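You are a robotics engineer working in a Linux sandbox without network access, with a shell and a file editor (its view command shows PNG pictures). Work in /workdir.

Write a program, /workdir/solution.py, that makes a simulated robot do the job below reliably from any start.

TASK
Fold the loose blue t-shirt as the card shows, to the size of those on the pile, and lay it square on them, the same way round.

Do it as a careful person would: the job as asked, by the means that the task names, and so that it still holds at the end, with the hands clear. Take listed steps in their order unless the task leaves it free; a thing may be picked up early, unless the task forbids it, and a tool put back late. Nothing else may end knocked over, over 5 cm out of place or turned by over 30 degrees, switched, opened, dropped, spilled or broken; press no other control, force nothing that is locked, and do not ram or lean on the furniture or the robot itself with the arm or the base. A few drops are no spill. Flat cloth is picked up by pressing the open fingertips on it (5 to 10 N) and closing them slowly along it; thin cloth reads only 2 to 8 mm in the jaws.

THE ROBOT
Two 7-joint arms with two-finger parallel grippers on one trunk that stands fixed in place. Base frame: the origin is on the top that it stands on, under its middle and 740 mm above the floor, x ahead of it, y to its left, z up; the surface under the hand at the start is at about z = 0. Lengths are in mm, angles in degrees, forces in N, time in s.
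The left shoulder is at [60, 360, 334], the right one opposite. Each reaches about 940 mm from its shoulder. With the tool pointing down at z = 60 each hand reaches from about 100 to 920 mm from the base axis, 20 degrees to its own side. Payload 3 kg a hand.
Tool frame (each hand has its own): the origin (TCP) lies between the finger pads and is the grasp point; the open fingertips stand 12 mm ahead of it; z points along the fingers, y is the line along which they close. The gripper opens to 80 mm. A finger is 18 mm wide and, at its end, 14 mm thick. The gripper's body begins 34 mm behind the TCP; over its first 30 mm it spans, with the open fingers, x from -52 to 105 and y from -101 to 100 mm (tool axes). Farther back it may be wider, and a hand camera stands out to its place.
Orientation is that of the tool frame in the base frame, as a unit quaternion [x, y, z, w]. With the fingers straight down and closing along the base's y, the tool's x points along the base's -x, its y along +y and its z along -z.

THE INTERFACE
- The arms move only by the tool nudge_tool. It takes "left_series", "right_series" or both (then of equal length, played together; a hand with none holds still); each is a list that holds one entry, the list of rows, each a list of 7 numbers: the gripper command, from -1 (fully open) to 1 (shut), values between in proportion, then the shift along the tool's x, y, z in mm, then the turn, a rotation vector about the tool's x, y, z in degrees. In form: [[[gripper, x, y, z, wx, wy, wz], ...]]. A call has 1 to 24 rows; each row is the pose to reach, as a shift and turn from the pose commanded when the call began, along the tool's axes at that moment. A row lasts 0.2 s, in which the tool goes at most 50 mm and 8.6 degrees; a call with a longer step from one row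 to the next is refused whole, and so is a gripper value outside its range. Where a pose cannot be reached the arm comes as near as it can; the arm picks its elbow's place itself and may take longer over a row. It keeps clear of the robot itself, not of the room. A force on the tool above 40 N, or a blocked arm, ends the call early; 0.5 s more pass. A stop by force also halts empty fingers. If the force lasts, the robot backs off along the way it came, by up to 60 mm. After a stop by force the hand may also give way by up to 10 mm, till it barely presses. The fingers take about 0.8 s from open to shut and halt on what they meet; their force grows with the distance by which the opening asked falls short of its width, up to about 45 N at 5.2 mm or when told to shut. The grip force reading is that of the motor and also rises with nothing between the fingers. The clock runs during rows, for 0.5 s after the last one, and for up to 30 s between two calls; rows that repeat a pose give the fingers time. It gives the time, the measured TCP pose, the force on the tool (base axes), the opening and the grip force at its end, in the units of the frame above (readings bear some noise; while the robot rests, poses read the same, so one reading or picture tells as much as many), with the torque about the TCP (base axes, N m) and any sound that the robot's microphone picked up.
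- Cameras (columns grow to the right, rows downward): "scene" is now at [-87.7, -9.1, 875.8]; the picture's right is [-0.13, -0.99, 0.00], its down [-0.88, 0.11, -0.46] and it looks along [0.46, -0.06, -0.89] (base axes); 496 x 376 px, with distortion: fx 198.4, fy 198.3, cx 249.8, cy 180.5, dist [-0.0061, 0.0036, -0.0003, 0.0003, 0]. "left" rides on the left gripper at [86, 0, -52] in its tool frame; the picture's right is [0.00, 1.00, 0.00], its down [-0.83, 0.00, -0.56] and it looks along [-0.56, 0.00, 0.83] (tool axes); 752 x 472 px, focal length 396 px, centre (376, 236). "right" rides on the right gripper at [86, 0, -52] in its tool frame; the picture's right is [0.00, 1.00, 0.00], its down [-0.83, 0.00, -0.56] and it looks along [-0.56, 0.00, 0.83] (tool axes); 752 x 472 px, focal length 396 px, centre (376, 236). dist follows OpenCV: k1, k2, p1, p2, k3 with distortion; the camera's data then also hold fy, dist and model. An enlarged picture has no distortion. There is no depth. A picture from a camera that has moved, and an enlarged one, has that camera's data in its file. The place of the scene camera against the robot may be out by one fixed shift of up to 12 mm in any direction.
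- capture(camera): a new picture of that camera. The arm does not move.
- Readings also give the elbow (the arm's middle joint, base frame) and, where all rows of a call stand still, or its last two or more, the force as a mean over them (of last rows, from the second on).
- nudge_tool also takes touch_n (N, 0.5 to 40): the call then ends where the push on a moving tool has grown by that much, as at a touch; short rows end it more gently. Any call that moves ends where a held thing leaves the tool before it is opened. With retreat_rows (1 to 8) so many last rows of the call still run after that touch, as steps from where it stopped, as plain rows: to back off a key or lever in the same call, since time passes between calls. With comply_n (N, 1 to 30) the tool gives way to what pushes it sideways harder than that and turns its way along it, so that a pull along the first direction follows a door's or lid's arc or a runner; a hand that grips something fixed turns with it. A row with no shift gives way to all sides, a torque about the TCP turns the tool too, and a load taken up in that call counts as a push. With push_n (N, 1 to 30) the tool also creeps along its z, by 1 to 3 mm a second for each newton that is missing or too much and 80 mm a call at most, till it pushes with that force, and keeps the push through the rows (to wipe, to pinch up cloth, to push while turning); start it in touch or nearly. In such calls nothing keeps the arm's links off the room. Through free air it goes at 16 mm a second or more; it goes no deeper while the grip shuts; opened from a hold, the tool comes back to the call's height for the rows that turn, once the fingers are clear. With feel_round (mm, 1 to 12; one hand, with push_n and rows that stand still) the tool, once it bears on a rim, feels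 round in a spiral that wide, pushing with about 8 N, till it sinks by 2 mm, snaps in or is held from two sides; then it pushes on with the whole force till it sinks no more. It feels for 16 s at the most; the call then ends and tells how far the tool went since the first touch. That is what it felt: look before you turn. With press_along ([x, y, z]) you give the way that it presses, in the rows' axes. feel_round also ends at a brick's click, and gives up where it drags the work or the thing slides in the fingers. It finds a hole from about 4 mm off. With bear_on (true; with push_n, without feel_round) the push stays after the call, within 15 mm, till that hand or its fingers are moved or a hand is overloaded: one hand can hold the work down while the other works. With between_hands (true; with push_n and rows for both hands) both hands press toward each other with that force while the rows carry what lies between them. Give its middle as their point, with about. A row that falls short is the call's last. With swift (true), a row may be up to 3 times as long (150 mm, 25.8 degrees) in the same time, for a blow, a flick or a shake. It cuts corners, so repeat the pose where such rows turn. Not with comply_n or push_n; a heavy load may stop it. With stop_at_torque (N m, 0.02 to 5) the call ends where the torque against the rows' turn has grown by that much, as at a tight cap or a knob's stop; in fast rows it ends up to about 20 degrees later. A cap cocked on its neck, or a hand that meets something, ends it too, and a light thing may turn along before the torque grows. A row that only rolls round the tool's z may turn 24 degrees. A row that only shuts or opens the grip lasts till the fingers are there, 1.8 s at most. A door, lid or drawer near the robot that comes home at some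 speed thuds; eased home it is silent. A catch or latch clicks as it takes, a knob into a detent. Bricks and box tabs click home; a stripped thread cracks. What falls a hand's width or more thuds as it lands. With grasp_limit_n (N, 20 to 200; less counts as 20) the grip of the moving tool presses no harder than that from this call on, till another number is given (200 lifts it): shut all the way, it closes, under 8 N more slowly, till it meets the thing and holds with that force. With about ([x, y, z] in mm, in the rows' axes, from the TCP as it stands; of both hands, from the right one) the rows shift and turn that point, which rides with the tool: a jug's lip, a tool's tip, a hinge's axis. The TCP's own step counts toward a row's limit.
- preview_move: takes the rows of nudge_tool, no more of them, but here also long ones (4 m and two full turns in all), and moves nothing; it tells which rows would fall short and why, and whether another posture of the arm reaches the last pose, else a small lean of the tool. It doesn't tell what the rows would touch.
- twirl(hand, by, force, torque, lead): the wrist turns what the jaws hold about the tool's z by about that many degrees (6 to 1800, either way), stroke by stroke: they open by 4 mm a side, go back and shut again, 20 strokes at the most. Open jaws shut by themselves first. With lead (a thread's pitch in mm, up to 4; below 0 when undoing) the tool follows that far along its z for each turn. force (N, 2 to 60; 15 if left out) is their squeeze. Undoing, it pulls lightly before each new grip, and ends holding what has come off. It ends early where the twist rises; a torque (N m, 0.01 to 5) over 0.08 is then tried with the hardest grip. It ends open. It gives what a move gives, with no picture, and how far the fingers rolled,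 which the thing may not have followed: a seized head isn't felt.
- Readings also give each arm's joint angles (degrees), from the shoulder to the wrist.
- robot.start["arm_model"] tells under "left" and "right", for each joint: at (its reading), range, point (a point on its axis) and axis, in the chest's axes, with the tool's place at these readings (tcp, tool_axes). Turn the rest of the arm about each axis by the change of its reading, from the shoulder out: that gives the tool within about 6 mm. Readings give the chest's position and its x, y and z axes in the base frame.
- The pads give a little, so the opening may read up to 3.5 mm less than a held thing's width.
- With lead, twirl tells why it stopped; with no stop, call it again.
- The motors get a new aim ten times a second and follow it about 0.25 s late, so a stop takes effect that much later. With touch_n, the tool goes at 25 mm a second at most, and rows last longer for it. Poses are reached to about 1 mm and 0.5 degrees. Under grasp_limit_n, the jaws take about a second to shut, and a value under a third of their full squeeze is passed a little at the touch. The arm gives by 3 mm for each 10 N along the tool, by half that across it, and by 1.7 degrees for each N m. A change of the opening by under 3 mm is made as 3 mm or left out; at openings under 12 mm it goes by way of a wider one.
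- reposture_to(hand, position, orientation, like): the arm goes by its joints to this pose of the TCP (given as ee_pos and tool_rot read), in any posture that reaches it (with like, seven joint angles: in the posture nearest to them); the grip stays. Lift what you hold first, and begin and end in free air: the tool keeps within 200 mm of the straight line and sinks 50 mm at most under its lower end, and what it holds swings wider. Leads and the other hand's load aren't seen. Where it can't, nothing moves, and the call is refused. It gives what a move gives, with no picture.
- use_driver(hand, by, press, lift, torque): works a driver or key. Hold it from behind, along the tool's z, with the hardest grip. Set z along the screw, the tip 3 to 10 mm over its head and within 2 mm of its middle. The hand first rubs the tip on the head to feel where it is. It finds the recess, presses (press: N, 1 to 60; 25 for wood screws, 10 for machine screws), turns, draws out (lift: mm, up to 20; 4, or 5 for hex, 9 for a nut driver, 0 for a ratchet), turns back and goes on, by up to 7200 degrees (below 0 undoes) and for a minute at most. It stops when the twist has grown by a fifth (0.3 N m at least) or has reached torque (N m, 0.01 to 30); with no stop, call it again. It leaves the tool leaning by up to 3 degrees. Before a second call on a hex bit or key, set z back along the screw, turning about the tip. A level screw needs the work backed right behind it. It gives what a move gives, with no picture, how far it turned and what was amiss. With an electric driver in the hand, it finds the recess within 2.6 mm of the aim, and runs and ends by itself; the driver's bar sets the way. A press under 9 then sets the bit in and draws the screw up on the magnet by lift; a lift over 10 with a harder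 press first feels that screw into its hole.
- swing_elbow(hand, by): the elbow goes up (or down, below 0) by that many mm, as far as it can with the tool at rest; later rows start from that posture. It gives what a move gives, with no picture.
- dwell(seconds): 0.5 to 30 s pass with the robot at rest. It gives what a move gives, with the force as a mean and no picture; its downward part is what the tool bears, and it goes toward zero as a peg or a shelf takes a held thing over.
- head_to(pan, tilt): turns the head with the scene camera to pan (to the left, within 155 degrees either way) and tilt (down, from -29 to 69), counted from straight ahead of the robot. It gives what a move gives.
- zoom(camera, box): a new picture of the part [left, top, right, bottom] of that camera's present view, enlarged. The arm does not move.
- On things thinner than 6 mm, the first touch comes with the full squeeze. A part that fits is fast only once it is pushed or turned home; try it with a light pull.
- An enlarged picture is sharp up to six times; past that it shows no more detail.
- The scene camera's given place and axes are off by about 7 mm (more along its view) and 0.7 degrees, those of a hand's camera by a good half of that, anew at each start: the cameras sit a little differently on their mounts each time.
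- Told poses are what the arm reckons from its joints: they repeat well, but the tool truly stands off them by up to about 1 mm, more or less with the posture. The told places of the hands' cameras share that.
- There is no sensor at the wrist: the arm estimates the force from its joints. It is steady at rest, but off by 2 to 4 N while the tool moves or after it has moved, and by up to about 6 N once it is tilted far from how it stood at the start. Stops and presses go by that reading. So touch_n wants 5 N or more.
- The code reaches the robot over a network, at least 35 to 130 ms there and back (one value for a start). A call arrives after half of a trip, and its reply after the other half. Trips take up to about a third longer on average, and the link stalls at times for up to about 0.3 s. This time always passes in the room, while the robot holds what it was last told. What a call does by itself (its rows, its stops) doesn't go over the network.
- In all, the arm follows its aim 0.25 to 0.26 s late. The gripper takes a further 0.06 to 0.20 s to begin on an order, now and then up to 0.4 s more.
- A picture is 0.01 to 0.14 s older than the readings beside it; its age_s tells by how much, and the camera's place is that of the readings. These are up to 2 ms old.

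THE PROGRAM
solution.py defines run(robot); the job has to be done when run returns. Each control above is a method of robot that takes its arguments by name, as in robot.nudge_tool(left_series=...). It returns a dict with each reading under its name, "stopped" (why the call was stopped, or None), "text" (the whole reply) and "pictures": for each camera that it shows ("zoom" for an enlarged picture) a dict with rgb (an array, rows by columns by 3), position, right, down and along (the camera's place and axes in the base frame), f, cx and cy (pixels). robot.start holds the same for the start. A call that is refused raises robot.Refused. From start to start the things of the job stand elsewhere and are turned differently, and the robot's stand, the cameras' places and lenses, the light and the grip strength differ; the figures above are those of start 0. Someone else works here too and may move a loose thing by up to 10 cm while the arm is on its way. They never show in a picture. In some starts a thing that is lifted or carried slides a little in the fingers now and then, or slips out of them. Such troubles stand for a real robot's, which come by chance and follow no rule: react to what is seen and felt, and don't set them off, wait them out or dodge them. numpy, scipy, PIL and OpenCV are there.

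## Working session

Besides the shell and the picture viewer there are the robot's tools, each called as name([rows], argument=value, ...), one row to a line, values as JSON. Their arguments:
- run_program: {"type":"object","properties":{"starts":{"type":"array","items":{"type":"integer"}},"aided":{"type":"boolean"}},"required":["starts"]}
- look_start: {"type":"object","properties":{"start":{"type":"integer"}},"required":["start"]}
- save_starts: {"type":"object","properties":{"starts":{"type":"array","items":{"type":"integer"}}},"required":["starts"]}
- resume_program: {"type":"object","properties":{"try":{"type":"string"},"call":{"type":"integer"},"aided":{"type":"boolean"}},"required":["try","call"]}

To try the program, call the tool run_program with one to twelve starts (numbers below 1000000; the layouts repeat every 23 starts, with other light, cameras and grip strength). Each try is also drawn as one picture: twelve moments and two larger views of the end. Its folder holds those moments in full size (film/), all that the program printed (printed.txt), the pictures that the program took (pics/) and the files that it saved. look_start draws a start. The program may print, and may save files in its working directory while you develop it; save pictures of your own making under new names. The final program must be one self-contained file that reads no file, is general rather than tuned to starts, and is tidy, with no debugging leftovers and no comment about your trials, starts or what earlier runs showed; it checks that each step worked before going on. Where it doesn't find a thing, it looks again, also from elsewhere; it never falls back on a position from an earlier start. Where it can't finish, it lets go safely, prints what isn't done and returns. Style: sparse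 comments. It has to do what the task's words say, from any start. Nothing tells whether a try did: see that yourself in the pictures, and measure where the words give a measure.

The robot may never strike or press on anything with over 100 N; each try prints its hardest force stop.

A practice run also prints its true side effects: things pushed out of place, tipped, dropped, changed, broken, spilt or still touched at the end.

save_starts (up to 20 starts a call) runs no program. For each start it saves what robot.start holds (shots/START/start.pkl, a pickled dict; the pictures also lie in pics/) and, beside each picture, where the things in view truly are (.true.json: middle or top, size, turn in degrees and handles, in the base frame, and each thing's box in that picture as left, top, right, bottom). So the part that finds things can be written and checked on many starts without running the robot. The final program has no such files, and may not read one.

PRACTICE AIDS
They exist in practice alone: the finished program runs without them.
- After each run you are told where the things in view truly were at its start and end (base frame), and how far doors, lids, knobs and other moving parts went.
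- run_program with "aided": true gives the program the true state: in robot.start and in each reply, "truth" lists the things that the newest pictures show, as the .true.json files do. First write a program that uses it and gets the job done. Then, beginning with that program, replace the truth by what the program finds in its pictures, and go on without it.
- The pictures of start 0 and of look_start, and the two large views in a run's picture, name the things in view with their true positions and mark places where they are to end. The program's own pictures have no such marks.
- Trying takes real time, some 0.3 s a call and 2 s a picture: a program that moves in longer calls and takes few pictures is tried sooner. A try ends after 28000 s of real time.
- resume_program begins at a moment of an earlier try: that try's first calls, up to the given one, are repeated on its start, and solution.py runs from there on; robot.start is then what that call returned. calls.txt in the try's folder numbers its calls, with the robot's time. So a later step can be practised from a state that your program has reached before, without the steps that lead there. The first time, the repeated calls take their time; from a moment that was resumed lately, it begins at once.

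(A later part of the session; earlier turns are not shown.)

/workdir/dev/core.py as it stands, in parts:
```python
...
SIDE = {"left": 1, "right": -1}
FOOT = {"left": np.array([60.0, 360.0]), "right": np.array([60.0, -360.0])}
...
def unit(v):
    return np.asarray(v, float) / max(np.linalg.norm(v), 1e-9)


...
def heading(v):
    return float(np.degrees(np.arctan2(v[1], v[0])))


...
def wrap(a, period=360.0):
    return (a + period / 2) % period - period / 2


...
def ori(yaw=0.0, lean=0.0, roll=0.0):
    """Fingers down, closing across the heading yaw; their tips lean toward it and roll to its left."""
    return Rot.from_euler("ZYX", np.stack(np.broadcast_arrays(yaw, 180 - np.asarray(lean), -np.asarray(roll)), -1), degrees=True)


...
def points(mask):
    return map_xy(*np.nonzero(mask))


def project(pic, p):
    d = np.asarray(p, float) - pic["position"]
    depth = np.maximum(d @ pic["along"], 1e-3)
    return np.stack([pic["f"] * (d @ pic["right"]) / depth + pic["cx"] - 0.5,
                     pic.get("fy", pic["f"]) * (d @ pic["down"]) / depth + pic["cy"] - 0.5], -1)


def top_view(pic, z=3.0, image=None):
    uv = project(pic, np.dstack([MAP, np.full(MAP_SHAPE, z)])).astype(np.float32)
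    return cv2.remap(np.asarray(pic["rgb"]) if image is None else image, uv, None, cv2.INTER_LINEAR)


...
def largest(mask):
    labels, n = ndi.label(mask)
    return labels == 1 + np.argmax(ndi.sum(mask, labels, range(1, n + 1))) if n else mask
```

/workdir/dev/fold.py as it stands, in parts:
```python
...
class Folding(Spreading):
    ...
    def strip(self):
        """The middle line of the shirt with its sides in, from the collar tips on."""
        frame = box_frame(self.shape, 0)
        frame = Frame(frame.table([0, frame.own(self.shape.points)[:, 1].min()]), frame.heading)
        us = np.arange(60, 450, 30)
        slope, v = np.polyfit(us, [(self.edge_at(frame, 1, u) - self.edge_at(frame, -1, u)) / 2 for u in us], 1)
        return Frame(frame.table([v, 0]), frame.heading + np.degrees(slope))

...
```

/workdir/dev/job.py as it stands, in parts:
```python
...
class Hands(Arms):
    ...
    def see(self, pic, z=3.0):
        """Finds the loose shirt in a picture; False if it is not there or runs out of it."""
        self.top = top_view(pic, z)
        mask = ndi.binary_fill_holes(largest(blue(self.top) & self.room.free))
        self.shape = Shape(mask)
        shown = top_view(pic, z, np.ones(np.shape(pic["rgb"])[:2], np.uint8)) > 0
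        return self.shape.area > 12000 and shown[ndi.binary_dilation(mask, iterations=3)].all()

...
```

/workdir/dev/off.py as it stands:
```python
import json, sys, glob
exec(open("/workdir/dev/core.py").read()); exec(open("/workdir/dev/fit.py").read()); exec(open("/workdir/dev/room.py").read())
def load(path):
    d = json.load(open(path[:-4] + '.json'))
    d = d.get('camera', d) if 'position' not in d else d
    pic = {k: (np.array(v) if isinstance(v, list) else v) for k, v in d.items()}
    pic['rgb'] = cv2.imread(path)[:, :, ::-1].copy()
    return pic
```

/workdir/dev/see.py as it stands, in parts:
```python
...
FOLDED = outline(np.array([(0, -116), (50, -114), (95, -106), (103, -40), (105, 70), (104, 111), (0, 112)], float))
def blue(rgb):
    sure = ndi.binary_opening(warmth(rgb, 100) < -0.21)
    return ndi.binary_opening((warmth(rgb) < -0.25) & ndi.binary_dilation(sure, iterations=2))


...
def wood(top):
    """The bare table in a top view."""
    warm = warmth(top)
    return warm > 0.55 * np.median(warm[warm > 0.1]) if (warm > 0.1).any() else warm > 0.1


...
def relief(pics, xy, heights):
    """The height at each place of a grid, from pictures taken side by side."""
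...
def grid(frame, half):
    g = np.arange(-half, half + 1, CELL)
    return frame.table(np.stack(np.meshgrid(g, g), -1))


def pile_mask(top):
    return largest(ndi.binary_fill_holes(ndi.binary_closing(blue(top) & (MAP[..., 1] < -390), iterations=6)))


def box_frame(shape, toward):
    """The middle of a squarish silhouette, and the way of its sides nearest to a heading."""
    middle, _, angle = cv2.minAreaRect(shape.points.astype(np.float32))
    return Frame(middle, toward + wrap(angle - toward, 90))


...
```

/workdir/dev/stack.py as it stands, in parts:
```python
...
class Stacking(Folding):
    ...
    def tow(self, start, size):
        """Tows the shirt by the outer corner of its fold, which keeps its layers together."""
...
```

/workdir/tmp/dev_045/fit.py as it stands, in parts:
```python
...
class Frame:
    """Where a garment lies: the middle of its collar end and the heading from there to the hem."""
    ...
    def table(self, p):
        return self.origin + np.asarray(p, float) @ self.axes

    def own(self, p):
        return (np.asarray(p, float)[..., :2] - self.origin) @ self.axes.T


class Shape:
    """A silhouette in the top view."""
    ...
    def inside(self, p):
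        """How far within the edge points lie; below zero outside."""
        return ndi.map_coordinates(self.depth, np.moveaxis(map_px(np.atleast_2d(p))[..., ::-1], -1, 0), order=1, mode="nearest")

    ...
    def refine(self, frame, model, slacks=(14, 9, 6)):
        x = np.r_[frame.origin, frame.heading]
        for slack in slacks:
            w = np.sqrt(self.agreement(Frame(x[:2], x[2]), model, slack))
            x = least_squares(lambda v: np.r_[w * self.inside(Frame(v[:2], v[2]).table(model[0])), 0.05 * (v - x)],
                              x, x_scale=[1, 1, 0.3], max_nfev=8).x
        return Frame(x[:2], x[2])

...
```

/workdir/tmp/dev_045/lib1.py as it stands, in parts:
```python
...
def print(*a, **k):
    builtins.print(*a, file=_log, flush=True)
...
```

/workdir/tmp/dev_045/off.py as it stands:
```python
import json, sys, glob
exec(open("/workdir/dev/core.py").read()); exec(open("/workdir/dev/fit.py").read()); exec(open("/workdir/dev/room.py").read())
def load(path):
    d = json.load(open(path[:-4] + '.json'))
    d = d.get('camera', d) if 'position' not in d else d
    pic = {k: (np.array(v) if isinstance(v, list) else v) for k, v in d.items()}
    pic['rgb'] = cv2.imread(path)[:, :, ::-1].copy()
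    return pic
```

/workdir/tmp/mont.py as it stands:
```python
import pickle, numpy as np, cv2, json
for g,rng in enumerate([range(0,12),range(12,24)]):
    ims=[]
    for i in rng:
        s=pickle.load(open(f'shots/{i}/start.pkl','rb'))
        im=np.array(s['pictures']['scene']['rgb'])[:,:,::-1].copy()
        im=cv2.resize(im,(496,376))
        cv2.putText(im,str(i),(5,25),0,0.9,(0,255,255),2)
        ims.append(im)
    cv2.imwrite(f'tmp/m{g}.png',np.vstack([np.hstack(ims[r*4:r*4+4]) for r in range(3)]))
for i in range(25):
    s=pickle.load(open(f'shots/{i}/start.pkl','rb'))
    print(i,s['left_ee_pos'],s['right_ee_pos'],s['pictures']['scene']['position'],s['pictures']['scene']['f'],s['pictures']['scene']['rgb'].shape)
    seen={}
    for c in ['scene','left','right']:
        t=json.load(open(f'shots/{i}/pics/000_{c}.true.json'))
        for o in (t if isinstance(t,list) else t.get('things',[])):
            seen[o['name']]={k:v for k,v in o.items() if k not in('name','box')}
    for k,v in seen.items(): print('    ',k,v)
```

View /workdir/tmp/m.png

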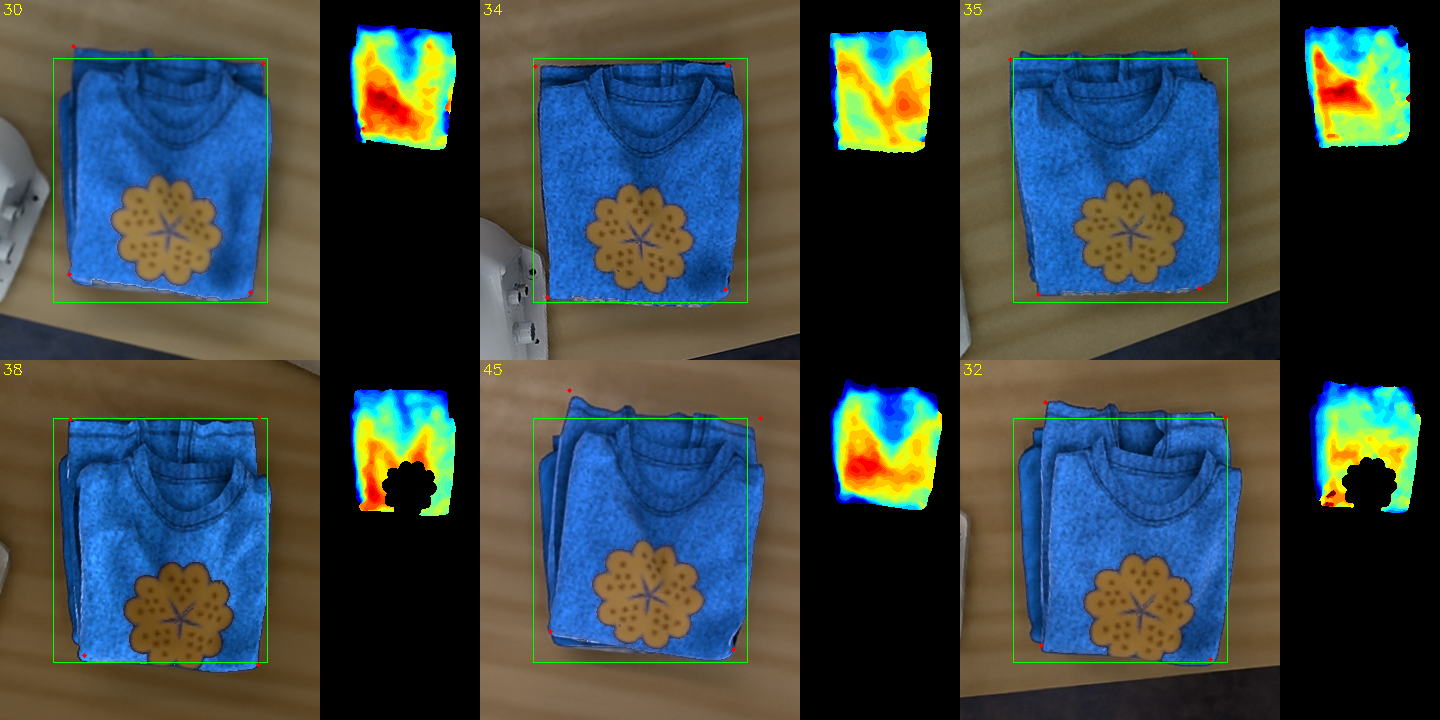

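```bash
cd /workdir; cat > dev/ik.py <<'E'
exec(open('/workdir/dev/off.py').read()); import pickle
M=pickle.load(open('/workdir/shots/0/start.pkl','rb'))['arm_model']
def fk(h,q):
    m=M[h]; R=np.eye(3); t=np.zeros(3); pts=[]
    for a,p,d in zip(np.array(m['axis']),np.array(m['point']),np.array(q)-m['at']):
        pts.append(R@p+t+[0,0,334]); r=Rot.from_rotvec(unit(a)*np.radians(d)).as_matrix(); t=t+R@(p-r@p); R=R@r
    return R@m['tcp']+t+[0,0,334], Rot.from_matrix(R@np.array(m['tool_axes']).T), np.array(pts)
def ik(h,p,turn,q0,j1=None):
    lo,hi=np.array(M[h]['range']).T
    def res(q):
        x,R,_=fk(h,q); return np.r_[x-p,200*(R*ori(*turn).inv()).as_rotvec(),0.01*(q-q0),[] if j1 is None else 0.5*(q[0]-j1)]
    s=least_squares(res,np.clip(q0,lo+1,hi-1),bounds=(lo,hi)); return s.x,np.linalg.norm(s.fun[:6])
E
cat > tmp/t31.py <<'E'
exec(open('/workdir/dev/ik.py').read())
for p,turn in (((177,74,18),(-135,30)),((170,92,18),(-135,30)),((170,92,18),(-150,30)),((160,92,18),(-150,30)),((160,92,18),(-135,30)),((220,92,100),(-135,30)),((235,92,65),(-118,18)),((280,150,300),(-135,30)),((280,200,380),(-135,30))):
    for j1 in (-10,20,55):
        q,e=ik('left',np.array(p),turn,np.array([j1,20,60-j1,160,80,20,-160.]),j1); print(p,turn,q.round().astype(int).tolist(),round(e,1),'elbow',fk('left',q)[2][3].round())
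E
python tmp/t31.py
```

```text
(177, 74, 18) (-135, 30) [-11, 46, 67, 158, 83, -11, -171] 0.6 elbow [319. 333. 531.]
(177, 74, 18) (-135, 30) [20, 22, 41, 158, 97, 15, -173] 0.0 elbow [206. 249. 604.]
(177, 74, 18) (-135, 30) [55, 16, 8, 159, 99, 27, -170] 0.0 elbow [146. 217. 615.]
(170, 92, 18) (-135, 30) [-8, 42, 62, 154, 114, -7, -203] 0.4 elbow [308. 322. 543.]
(170, 92, 18) (-135, 30) [20, 20, 40, 160, 100, 17, -176] 0.0 elbow [200. 252. 609.]
(170, 92, 18) (-135, 30) [55, 15, 8, 161, 101, 27, -173] 0.0 elbow [143. 222. 618.]
(170, 92, 18) (-150, 30) [-10, 33, 59, 167, 34, 2, -138] 0.0 elbow [277. 326. 576.]
(170, 92, 18) (-150, 30) [20, 20, 39, 161, 76, 18, -168] 0.0 elbow [198. 254. 610.]
(170, 92, 18) (-150, 30) [55, 15, 7, 161, 84, 28, -171] 0.0 elbow [145. 221. 617.]
(160, 92, 18) (-150, 30) [-10, 34, 59, 168, 33, 0, -137] 0.0 elbow [281. 326. 572.]
(160, 92, 18) (-150, 30) [20, 20, 41, 162, 79, 17, -169] 0.0 elbow [197. 252. 610.]
(160, 92, 18) (-150, 30) [55, 15, 9, 161, 86, 28, -172] 0.0 elbow [142. 221. 618.]
(160, 92, 18) (-135, 30) [-6, 41, 60, 153, 121, -5, -209] 0.9 elbow [302. 312. 547.]
(160, 92, 18) (-135, 30) [20, 21, 42, 160, 103, 16, -179] 0.0 elbow [200. 251. 608.]
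(160, 92, 18) (-135, 30) [55, 15, 9, 162, 104, 27, -174] 0.0 elbow [140. 221. 619.]
(220, 92, 100) (-135, 30) [-10, -9, 64, 166, 74, 40, -149] 0.0 elbow [ 58. 284. 652.]
(220, 92, 100) (-135, 30) [20, -5, 33, 166, 70, 35, -147] 0.0 elbow [ 82. 303. 655.]
(220, 92, 100) (-135, 30) [55, -4, -2, 166, 68, 32, -145] 0.0 elbow [ 96. 314. 655.]
(235, 92, 65) (-118, 18) [-10, 14, 70, 165, 71, 2, -130] 0.0 elbow [176. 302. 634.]
(235, 92, 65) (-118, 18) [20, 7, 42, 163, 82, 11, -137] 0.0 elbow [134. 275. 640.]
(235, 92, 65) (-118, 18) [55, 5, 8, 163, 84, 14, -139] 0.0 elbow [114. 264. 641.]
(280, 150, 300) (-135, 30) [-10, -45, 33, 157, 48, 86, -137] 0.0 elbow [-106.  285.  605.]
(280, 150, 300) (-135, 30) [20, -38, 7, 159, 34, 73, -124] 0.0 elbow [-68. 395. 633.]
(280, 150, 300) (-135, 30) [55, -43, -26, 161, 13, 64, -106] 0.0 elbow [ -2. 513. 616.]
(280, 200, 380) (-135, 30) [-10, -49, 20, 151, 36, 99, -136] 0.0 elbow [-121.  299.  599.]
(280, 200, 380) (-135, 30) [20, -46, -3, 153, 25, 88, -121] 0.0 elbow [-100.  422.  612.]
(280, 200, 380) (-135, 30) [55, -55, -30, 154, 5, 81, -99] 0.0 elbow [-31. 562. 574.]
```

```bash
cd /workdir; cat >> dev/ik.py <<'E'
def chain(h,q):
    x,R,P=fk(h,q); z=R.apply([0,0,1]); K=[P[1],P[2],P[3],P[4],x-210*z,x-60*z]
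    return np.vstack([np.linspace(a,b,12) for a,b in zip(K,K[1:])])
def gap(ql,qr):
    a,b=chain('left',ql),chain('right',qr); d=np.linalg.norm(a[:,None]-b,axis=2); i,j=np.unravel_index(d.argmin(),d.shape); return round(d.min()),round(i/12,1),round(j/12,1)
def ik3(h,p,turn,j3):
    inw=-SIDE[h]*heading(np.array(p[:2])-FOOT[h]); q0=np.array([inw,30,j3,120,0,40,inw+SIDE[h]*turn[0]]); lo,hi=np.array(M[h]['range']).T
    def res(q):
        x,R,_=fk(h,q); return np.r_[x-p,200*(R*ori(*turn).inv()).as_rotvec(),0.005*(q-q0),0.5*(q[2]-j3)]
    return least_squares(res,np.clip(q0,lo+1,hi-1),bounds=(lo,hi)).x
E
cat > tmp/t32.py <<'E'
exec(open('/workdir/dev/ik.py').read())
print(gap([39,35.3,18.6,116.6,-20.7,31.4,76.4],[38,45.4,-12.5,107.2,4.9,11.9,22]),gap([29,14.5,26.7,142.9,-15.5,24.8,71.4],[51.5,36.7,-25,117,-8.2,3.2,40.3]),gap([96.5,40.3,-30.9,104.1,28.8,43.9,50.2],[52.2,35.8,-34.5,127.3,-32.7,-8.6,62.4]))
for xs,xh in ((300,625),(370,665),(320,660)):
  for ll in (0,12):
    for lr in (0,12):
      for j3 in (-20,0,15):
        out=[]
        for ys,zs,yh,zh in ((-200,15,-110,15),(-143,65,-90,30),(-85,115,-70,50),(30,28,-30,28),(30,75,-30,75)):
            qr=ik3('right',np.array([xh,yh,zh]),(0,lr),j3); out.append(gap(ik3('left',np.array([xs,ys,zs]),(0,ll),0),qr)[0])
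        print(xs,xh,'leanL',ll,'leanR',lr,'j3',j3,out,qr.round().astype(int).tolist())
E
python tmp/t32.py
```

```text
(92, np.float64(3.9), np.float64(2.6)) (153, np.float64(3.9), np.float64(2.6)) (115, np.float64(3.9), np.float64(2.5))
300 625 leanL 0 leanR 0 j3 -20 [181, 146, 130, 208, 208] [49, 41, -20, 102, 20, 41, 18]
300 625 leanL 0 leanR 0 j3 0 [190, 167, 166, 242, 238] [30, 39, 0, 103, 0, 39, 30]
300 625 leanL 0 leanR 0 j3 15 [200, 186, 191, 265, 259] [16, 40, 15, 102, -15, 40, 40]
300 625 leanL 0 leanR 12 j3 -20 [154, 119, 110, 186, 190] [51, 38, -20, 111, 13, 23, 25]
300 625 leanL 0 leanR 12 j3 0 [170, 155, 157, 234, 228] [30, 36, 0, 111, -15, 24, 44]
300 625 leanL 0 leanR 12 j3 15 [189, 181, 188, 262, 253] [15, 38, 15, 109, -33, 27, 55]
300 625 leanL 12 leanR 0 j3 -20 [204, 180, 164, 240, 238] [49, 41, -20, 102, 20, 41, 18]
300 625 leanL 12 leanR 0 j3 0 [226, 204, 199, 275, 270] [30, 39, 0, 103, 0, 39, 30]
300 625 leanL 12 leanR 0 j3 15 [237, 224, 225, 299, 292] [16, 40, 15, 102, -15, 40, 40]
300 625 leanL 12 leanR 12 j3 -20 [178, 157, 144, 218, 220] [51, 38, -20, 111, 13, 23, 25]
300 625 leanL 12 leanR 12 j3 0 [209, 192, 192, 267, 260] [30, 36, 0, 111, -15, 24, 44]
300 625 leanL 12 leanR 12 j3 15 [229, 218, 222, 295, 285] [15, 38, 15, 109, -33, 27, 55]
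370 665 leanL 0 leanR 0 j3 -20 [149, 109, 97, 181, 181] [46, 46, -20, 92, 20, 45, 17]
370 665 leanL 0 leanR 0 j3 0 [154, 129, 131, 212, 210] [29, 44, 0, 93, 0, 43, 29]
370 665 leanL 0 leanR 0 j3 15 [161, 147, 156, 234, 229] [16, 45, 15, 93, -15, 44, 37]
370 665 leanL 0 leanR 12 j3 -20 [123, 85, 76, 160, 163] [48, 43, -20, 102, 15, 27, 22]
370 665 leanL 0 leanR 12 j3 0 [131, 114, 123, 203, 199] [29, 41, 0, 102, -13, 27, 40]
370 665 leanL 0 leanR 12 j3 15 [147, 140, 154, 229, 222] [15, 42, 15, 101, -31, 30, 51]
370 665 leanL 12 leanR 0 j3 -20 [177, 141, 127, 211, 208] [46, 46, -20, 92, 20, 45, 17]
370 665 leanL 12 leanR 0 j3 0 [187, 164, 162, 243, 239] [29, 44, 0, 93, 0, 43, 29]
370 665 leanL 12 leanR 0 j3 15 [197, 183, 188, 266, 260] [16, 45, 15, 93, -15, 44, 37]
370 665 leanL 12 leanR 12 j3 -20 [152, 119, 108, 189, 190] [48, 43, -20, 102, 15, 27, 22]
370 665 leanL 12 leanR 12 j3 0 [168, 150, 154, 233, 228] [29, 41, 0, 102, -13, 27, 40]
370 665 leanL 12 leanR 12 j3 15 [185, 175, 184, 260, 252] [15, 42, 15, 101, -31, 30, 51]
320 660 leanL 0 leanR 0 j3 -20 [179, 141, 128, 210, 208] [46, 45, -20, 94, 20, 45, 17]
320 660 leanL 0 leanR 0 j3 0 [187, 164, 163, 243, 239] [29, 43, 0, 94, 0, 43, 29]
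320 660 leanL 0 leanR 0 j3 15 [197, 184, 189, 267, 261] [16, 44, 15, 94, -15, 44, 38]
320 660 leanL 0 leanR 12 j3 -20 [155, 119, 108, 189, 190] [49, 42, -20, 103, 15, 27, 22]
320 660 leanL 0 leanR 12 j3 0 [169, 151, 155, 234, 229] [29, 40, 0, 103, -13, 27, 40]
320 660 leanL 0 leanR 12 j3 15 [186, 177, 186, 261, 253] [15, 42, 15, 102, -31, 30, 51]
320 660 leanL 12 leanR 0 j3 -20 [205, 174, 158, 240, 237] [46, 45, -20, 94, 20, 45, 17]
320 660 leanL 12 leanR 0 j3 0 [222, 200, 195, 275, 270] [29, 43, 0, 94, 0, 43, 29]
320 660 leanL 12 leanR 0 j3 15 [233, 219, 222, 299, 293] [16, 44, 15, 94, -15, 44, 38]
320 660 leanL 12 leanR 12 j3 -20 [182, 154, 142, 220, 220] [49, 42, -20, 103, 15, 27, 22]
320 660 leanL 12 leanR 12 j3 0 [206, 188, 187, 266, 259] [29, 40, 0, 103, -13, 27, 40]
320 660 leanL 12 leanR 12 j3 15 [223, 213, 218, 294, 285] [15, 42, 15, 102, -31, 30, 51]
```

```bash
cd /workdir; cat dev/rows.py; grep -E "STATE|TROUBLE|OPEN_OUT|SLEEVES|HEM|shoulders|pinch|GAVE" runs/053_start29/log.txt | cut -c1-170; python dev/big.py 2>/dev/null; cat dev/mont.py | head -20; ls runs/053_start29/v*.png
```

```text
# usage: rows.py width pattern dir... ; one row for each dir
import sys, cv2, glob, os, re, numpy as np
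w=int(sys.argv[1]); rows=[]
for d in sys.argv[3:]:
    fs=[f for f in sorted(glob.glob(d+'/v*.png')) if re.search(sys.argv[2],os.path.basename(f))][:1600//w]
    ims=[]
    for f in fs:
        im=cv2.imread(f); im=im[10:360,60:480] if im.shape[1]==510 else im
        im=cv2.resize(im,(w,int(w*350/420)),interpolation=cv2.INTER_AREA); cv2.putText(im,d.split('start')[-1]+' '+os.path.basename(f)[1:-4],(2,12),0,0.4,(0,255,255),1); ims.append(im)
    if ims: rows.append(np.hstack(ims))
W=max(r.shape[1] for r in rows)
if os.path.exists('/workdir/tmp/m.png'): os.remove('/workdir/tmp/m.png')
cv2.imwrite('/workdir/tmp/m.png',np.vstack([np.pad(r,((0,0),(0,W-r.shape[1]),(0,0))) for r in rows]))
  shoulders []
10.6 STATE 0 area 0.21 up None body None frame None sleeves False
OPEN_OUT [236.0, -28.0] [0.1, 1.0]
  pinch 21.9 {'left': ([246.9, -41.5, 20.6], 2.5, 1.4)}
  pinch 44.8 {'right': ([307.1, -41.2, 20.1], 3.0, 5.1)}
  shoulders [0.75, 0.62, 0.0, 0.75]
63.4 STATE 1 area 0.56 up False body None frame 328 sleeves True
SLEEVES [[644.2, 292.8], [402.4, -169.2]]
  pinch 72.6 {'left': ([643.1, 273.1, 18.6], 3.0, 7.3), 'right': ([406.6, -158.7, 14.6], 3.0, 7.5)}
  shoulders []
91.4 STATE 2 area 0.43 up None body None frame None sleeves False
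OPEN_OUT [252.0, 304.0] [-0.0, 1.0]
  pinch 100.2 {'left': ([268.3, 281.9, 19.7], 4.5, 13.5)}
  pinch 121.2 {'right': ([397.5, -99.5, 15.0], 2.5, 4.5)}
  shoulders [0.79, 0.54, 0.01, 0.3, 0.79, 0.73]
142.7 STATE 3 area 0.63 up False body None frame 319 sleeves True
SLEEVES [[659.7, 335.9], [343.6, -65.0]]
  pinch 152.3 {'left': ([674.5, 302.6, 16.4], 0.0, 2.2), 'right': ([357.2, -56.0, 14.6], 3.2, 3.5)}
152.3 TROUBLE the cloth is not in the fingers
  shoulders [0.82, 0.47, 0.33, 0.82, 0.73]
163.3 STATE 4 area 0.63 up False body None frame 321 sleeves True
OPEN_OUT [657.7, 334.0] [0.6, 0.8]
  pinch 172.3 {'left': ([662.4, 302.3, 17.9], 1.5, 3.1)}
  pinch 193.4 {'right': ([280.1, -30.2, 15.3], 3.2, 5.4)}
  shoulders [0.69, 0.52, 0.5, 0.69]
211.1 STATE 5 area 0.59 up None body None frame None sleeves False
OPEN_OUT [376.0, 164.0] [-0.8, 0.6]
  pinch 220.2 {'left': ([389.6, 154.5, 15.3], 2.8, 4.0)}
  pinch 239.7 {'right': ([342.6, -52.4, 15.0], 3.0, 4.8)}
  shoulders []
258.2 STATE 6 area 0.66 up None body None frame None sleeves False
OPEN_OUT [334.0, -64.0] [-1.0, -0.3]
  pinch 267.3 {'left': ([351.0, -62.4, 14.9], 3.2, 2.1)}
  pinch 287.1 {'right': ([390.7, -79.7, 14.9], 3.0, 4.8)}
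  shoulders [0.85, 0.11, 0.43, 0.2, 0.85]
309.5 STATE 7 area 0.73 up True body None frame 42 sleeves True
OPEN_OUT [644.8, -206.9] [0.7, -0.7]
  pinch 318.6 {'left': ([645.6, -193.5, 17.3], 3.5, 2.2)}
  pinch 339.0 {'right': ([399.9, -75.1, 15.6], 3.2, 6.4)}
GAVE UP the shirt does not come to lie flat
import sys, cv2, numpy as np, os
# usage: mont.py out cols width files...
import os; os.path.exists(sys.argv[1]) and os.remove(sys.argv[1])
out, cols, w = sys.argv[1], int(sys.argv[2]), int(sys.argv[3])
ims=[]
for f in sys.argv[4:]:
    im=cv2.imread(f)
    im=cv2.resize(im,(w,int(im.shape[0]*w/im.shape[1])),interpolation=cv2.INTER_AREA if im.shape[1]>w else cv2.INTER_CUBIC)
    cv2.putText(im,os.path.basename(f)[:-4],(3,14),0,0.45,(0,255,255),1)
    ims.append(im)
rows=[]
for i in range(0,len(ims),cols):
    r=ims[i:i+cols]; h=max(a.shape[0] for a in r)
    r=[np.pad(a,((0,h-a.shape[0]),(0,0),(0,0))) for a in r]+[np.zeros((h,w,3),np.uint8)]*(cols-len(r))
    rows.append(np.hstack(r))
cv2.imwrite(out,np.vstack(rows))
runs/053_start29/v01_s0.png
runs/053_start29/v02_rope.png
runs/053_start29/v03_s1.png
runs/053_start29/v04_s2.png
runs/053_start29/v05_rope.png
runs/053_start29/v06_s3.png
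runs/053_start29/v07_s4.png
runs/053_start29/v08_rope.png
runs/053_start29/v09_s5.png
runs/053_start29/v10_rope.png
runs/053_start29/v11_s6.png
runs/053_start29/v12_rope.png
runs/053_start29/v13_s7.png
runs/053_start29/v14_rope.png
```

```bash
cd /workdir; python dev/mont.py tmp/m.png 7 228 runs/053_start29/v*.png
```

```text
(no output)
```

View /workdir/tmp/m.png

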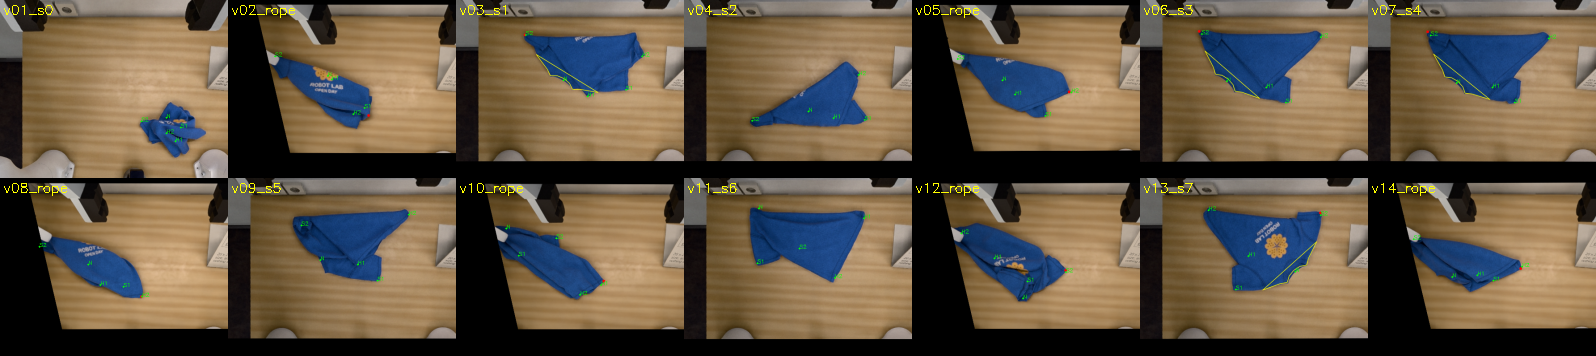

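```bash
cd /workdir; python - <<'E'
import cv2,numpy as np
ims=[cv2.imread(f'runs/053_start29/{n}.png')[40:330,90:470] for n in ('v03_s1','v04_s2','v06_s3','v13_s7')]
cv2.imwrite('tmp/m.png',np.hstack(ims))
E
grep -A3 -E "STATE [1237]" runs/053_start29/log.txt | grep -E "STATE|truth" | cut -c1-130; sed -n '/STATE 3/,/STATE 4/p' runs/053_start29/log.txt | cut -c1-200 | head -14
```

```text
63.4 STATE 1 area 0.56 up False body None frame 328 sleeves True
   truth [[368, 11, 5], [549, -232, 8], [398, -159, 6], [644, 288, 11], [441, 119, 2]] top 27.0 corners [[400, -168], [653, -201],
91.4 STATE 2 area 0.43 up None body None frame None sleeves False
   truth [[270, -68, 2], [463, -179, 2], [262, -207, 4], [258, 296, 26], [301, 43, 2]] top 42.0 corners [[271, -217], [523, -126],
142.7 STATE 3 area 0.63 up False body None frame 319 sleeves True
   truth [[408, 37, 12], [634, -207, 12], [340, -53, 5], [647, 324, 34], [437, 211, 2]] top 44.0 corners [[341, -63], [655, -196],
309.5 STATE 7 area 0.73 up True body None frame 42 sleeves True
   truth [[450, 116, 5], [656, 294, 17], [299, 172, 11], [634, -208, 8], [379, -94, 2]] top 32.0 corners [[409, -147], [647, -206]
142.7 STATE 3 area 0.63 up False body None frame 319 sleeves True
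   truth [[408, 37, 12], [634, -207, 12], [340, -53, 5], [647, 324, 34], [437, 211, 2]] top 44.0 corners [[341, -63], [655, -196], [659, 322], [467, 264]]
SLEEVES [[659.7, 335.9], [343.6, -65.0]]
  take left [651.0, 324.9] [-23.3, 18.0] 20.13
  take right [352.3, -54.0] [-38.3, 0.0] 40.41
  fine left [12.0, -2.0] [23.3, -22.3]
  take left [674.3, 302.6] [-23.3, 30.0] 7.7
  fine right [4.0, -2.0] [4.3, -2.3]
  take right [356.6, -56.2] [-38.3, 0.0] 40.96
  pinch 152.3 {'left': ([674.5, 302.6, 16.4], 0.0, 2.2), 'right': ([357.2, -56.0, 14.6], 3.2, 3.5)}
152.3 TROUBLE the cloth is not in the fingers
  hem -0.73 [5.1, 27.5, 61.0] [-94.2, -15.9]
  hem 26.33 [28.1, 89.6, 136.3] [-54.6, 3.7]
  hem 168.29 [6.9, 37.2, 65.5] [38.5, -38.4]
```

View /workdir/tmp/m.png

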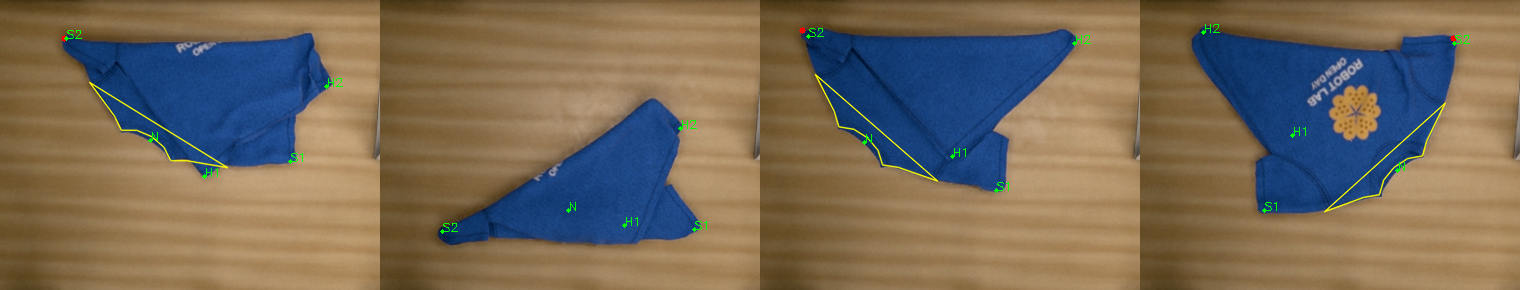

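```bash
cd /workdir; cat runs/*/log.txt | grep -E "STOP" | sed -E 's/^[0-9.]+ //; s/row [0-9]+/row N/' | cut -c1-110 | sort | uniq -c | sort -rn | head -12; grep -h TROUBLE runs/*/log.txt | sed -E 's/^[0-9.]+ //' | cut -c1-80 | sort | uniq -c | sort -rn; grep -H "  fine" runs/04[3-9]*/log.txt runs/05*/log.txt | python -c "
import sys,re
for l in sys.stdin:
    v=[float(x) for x in re.findall(r'-?\d+\.\d+',l.split('fine')[1])]
    if (v[0]**2+v[1]**2)**.5>30: print(l.strip())"
```

```text
     21 STOP stopped in row N (right hand): the force on the tool passed its limit at 40 N (the readings are from afte
     20 STOP stopped in row N (left hand): the force on the tool passed its limit at 40 N (the readings are from after
     11 STOP stopped in row N (left hand): the arm was blocked (arm near the other arm); the commanded pose is now the
      3 STOP stopped in row N (left hand): the arm was blocked (hand on something outside); the commanded pose is now 
      2 STOP stopped in row N (right hand): the arm was blocked; the commanded pose is now the measured one
      1 STOP stopped in row N (right hand): the force on the tool passed its limit at 61 N (the readings are from afte
      1 STOP stopped in row N (right hand): the force on the tool passed its limit at 59 N (the readings are from afte
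      1 STOP stopped in row N (right hand): the force on the tool passed its limit at 56 N (the readings are from afte
      1 STOP stopped in row N (right hand): the force on the tool passed its limit at 50 N (the readings are from afte
      1 STOP stopped in row N (right hand): the force on the tool passed its limit at 48 N (the readings are from afte
      1 STOP stopped in row N (right hand): the force on the tool passed its limit at 42 N (the readings are from afte
      1 STOP stopped in row N (left hand): the force on the tool passed its limit at 72 N (the readings are from after
     42 TROUBLE a move fell short
     14 TROUBLE the cloth is not in the fingers
     10 TROUBLE the cloth is not where it was
      6 TROUBLE the shoulder is not there
      4 TROUBLE the cloth is out of reach
runs/053_start39/log.txt:  fine right [120.0, 6.0] [93.4, -9.2]
```

```bash
cd /workdir; cat > tmp/t33.py <<'E'
exec(open('/workdir/dev/off.py').read()); exec(open('/workdir/dev/see.py').read()); import pickle,time
ims=[]
for f in [f'runs/053_start{k}/tow.pkl' for k in (30,32,34,35,38,45)]+glob.glob('runs/052*/end.pkl')+glob.glob('runs/048*/end.pkl')[:3]:
    d=pickle.load(open(f,'rb')); P=Frame(*d['pile'][:2]); H=d['pile'][2]; pics=d['pics']; t0=time.time()
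    xy=grid(P,170); Z=relief(pics,xy,np.arange(H-30,H+50,2.0))+6-H
    im=cv2.remap(np.asarray(pics[0]['rgb']),project(pics[0],np.dstack([xy,np.full(xy.shape[:2],H+6)])).astype(np.float32),None,cv2.INTER_LINEAR)
    sil=ndi.binary_fill_holes(ndi.binary_closing(blue(im),iterations=2))
    col=cv2.applyColorMap(np.clip((Z+10)*255/40,0,255).astype(np.uint8),cv2.COLORMAP_JET); col[~sil]=0
    a=im[:,:,::-1].astype(float); a=(a*170/np.median(a[...,0][sil])).clip(0,255).astype(np.uint8)
    ims.append(cv2.resize(np.vstack([a[::-1,::-1],col[::-1,::-1]]),None,fx=1.5,fy=1.5)); print(f,round(time.time()-t0,1))
cv2.imwrite('tmp/m.png',np.vstack([np.hstack(ims[:6]),np.hstack(ims[6:12])]))
E
python tmp/t33.py | tail -3
```

```text
runs/048_start20/end.pkl 0.2
runs/048_start8/end.pkl 0.2
runs/048_start2/end.pkl 0.2
```

View /workdir/tmp/m.png

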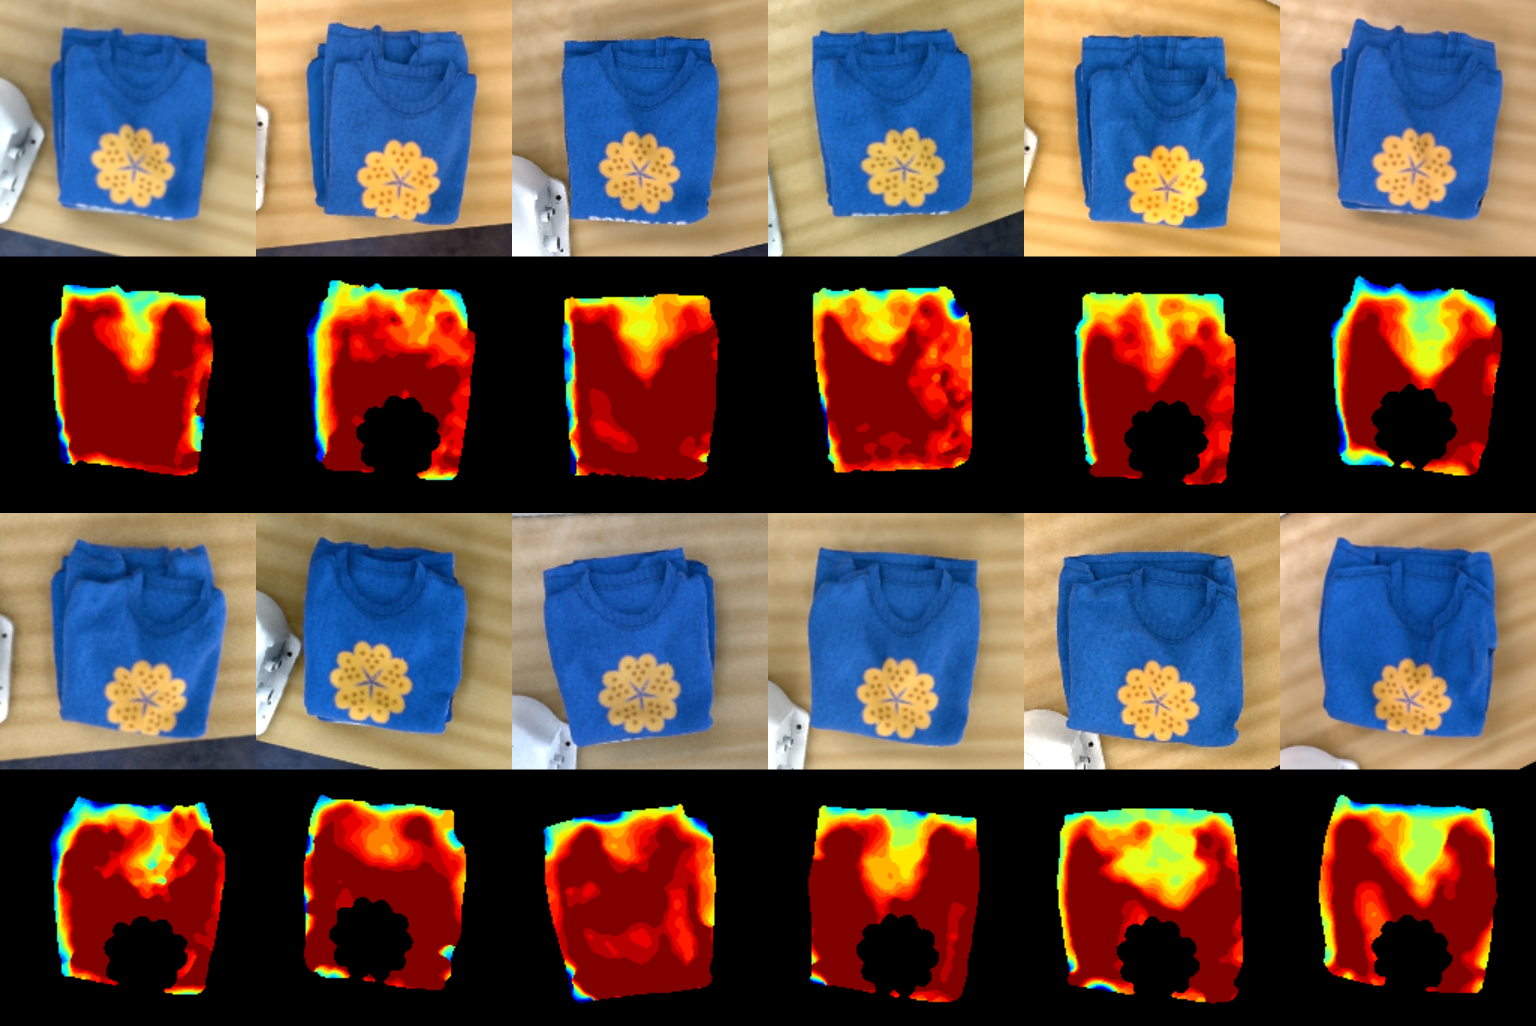

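```bash
cd /workdir; python - <<'E'
import re
s=open('dev/see.py').read()
old=s[s.index('def box_frame'):]
new='''def box_frame(dots, toward):
    """The middle of a squarish set of points, facing the way of its sides nearest to a heading, and its size."""
    middle, _, angle = cv2.minAreaRect(dots.astype(np.float32))
    frame = Frame(middle, toward + wrap(angle - toward, 90))
    return frame, np.ptp(frame.own(dots), axis=0)


class Pile(Frame):
    """The top shirt of the pile, facing toward its collar, as pictures from above show it."""

    def __init__(self, pics):
        middle = points(pile_mask(top_view(pics[0], 40))).mean(0)
        self.height = float(np.median(relief(pics, grid(Frame(middle, 0), 70), np.arange(0, 130, 1.0)))) + 6
        top = top_view(pics[0], self.height - 14)
        self.shape = Shape(pile_mask(top))
        motif = points(ndi.binary_erosion(self.shape.mask, iterations=6) & wood(top))
        toward = heading(self.shape.points.mean(0) - motif.mean(0)) if len(motif) > 100 else 0
        frame = self.shape.refine(box_frame(self.shape.points, toward)[0], FOLDED)
        super().__init__(frame.origin, frame.heading)

    def load(self, pics):
        """The points of the cloth that lies on the pile or juts over it."""
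        xy = grid(self, 220)
        heights = relief(pics, xy, self.height + np.arange(-30, 50, 2.0))
        uv = project(pics[0], np.dstack([xy, np.clip(heights, self.height, self.height + 15)]))
        cloth = blue(cv2.remap(np.asarray(pics[0]["rgb"]), uv.astype(np.float32), None, cv2.INTER_LINEAR))
        return xy[largest(ndi.binary_opening(cloth & ((heights > self.height) | (self.shape.inside(xy) < -4)), iterations=2))]
'''
open('dev/see.py','w').write(s.replace(old,new))
E
cat > tmp/t34.py <<'E'
exec(open('/workdir/dev/off.py').read()); exec(open('/workdir/dev/see.py').read()); import pickle,time
ims=[]
for f in sys.argv[2:]:
    try: d=pickle.load(open(f+f'/{sys.argv[1]}.pkl','rb'))
    except FileNotFoundError: continue
    P=Pile(pickle.load(open(f+'/pile.pkl','rb'))['pics']); pics=d['pics']; dots=P.load(pics); F,size=box_frame(dots,P.heading)
    t=[t for t in d['truth'] if t['name']=='blue t-shirt'][0]; c=np.array(t['corners'])[:,:2]; T,ts=box_frame(c,P.heading)
    print(f[5:],P.own(F.origin).round(),round(F.heading-P.heading,1),size.round(),'truth',P.own(c.mean(0)).round(),round(T.heading-P.heading,1),ts.round())
    xy=grid(P,170); xy=cv2.resize(xy,None,fx=1.5,fy=1.5)[::-1,::-1]
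    im=cv2.remap(np.asarray(pics[0]['rgb']),project(pics[0],np.dstack([xy,np.full(xy.shape[:2],P.height+12)])).astype(np.float32),None,cv2.INTER_LINEAR)[:,:,::-1].astype(float)
    im=(im*170/np.median(im[100:150,100:150,0]+im[60:110,100:150,0])*1.6).clip(0,255).astype(np.uint8); px=lambda p:np.round(128-P.own(p)*.75).astype(np.int32)
    cv2.polylines(im,[cv2.convexHull(px(dots))],True,(0,255,255)); cv2.polylines(im,[px(F.table(np.array([(1,1),(1,-1),(-1,-1),(-1,1)])*size/2))],True,(0,0,255)); ims.append(im)
ims+=[ims[0]*0]*(-len(ims)%6); cv2.imwrite('tmp/m.png',np.vstack([np.hstack(ims[i:i+6]) for i in range(0,len(ims),6)]))
E
python tmp/t34.py tow runs/053_start*
```

```text
053_start30 [-1.  9.] -6.1 [213. 241.] truth [-4. 11.] -3.1 [191. 236.]
053_start32 [-10.   5.] -4.5 [210. 258.] truth [-11.   9.] -3.6 [181. 247.]
053_start34 [-1. -2.] 0.0 [202. 244.] truth [6. 0.] 0.1 [192. 231.]
053_start35 [ 4. 10.] 1.9 [207. 243.] truth [9. 6.] 2.2 [184. 236.]
053_start38 [-5. -4.] -1.1 [206. 251.] truth [-8.  1.] 0.5 [189. 247.]
053_start45 [-9. 13.] -5.5 [220. 251.] truth [-13.  18.] -5.6 [193. 242.]
```

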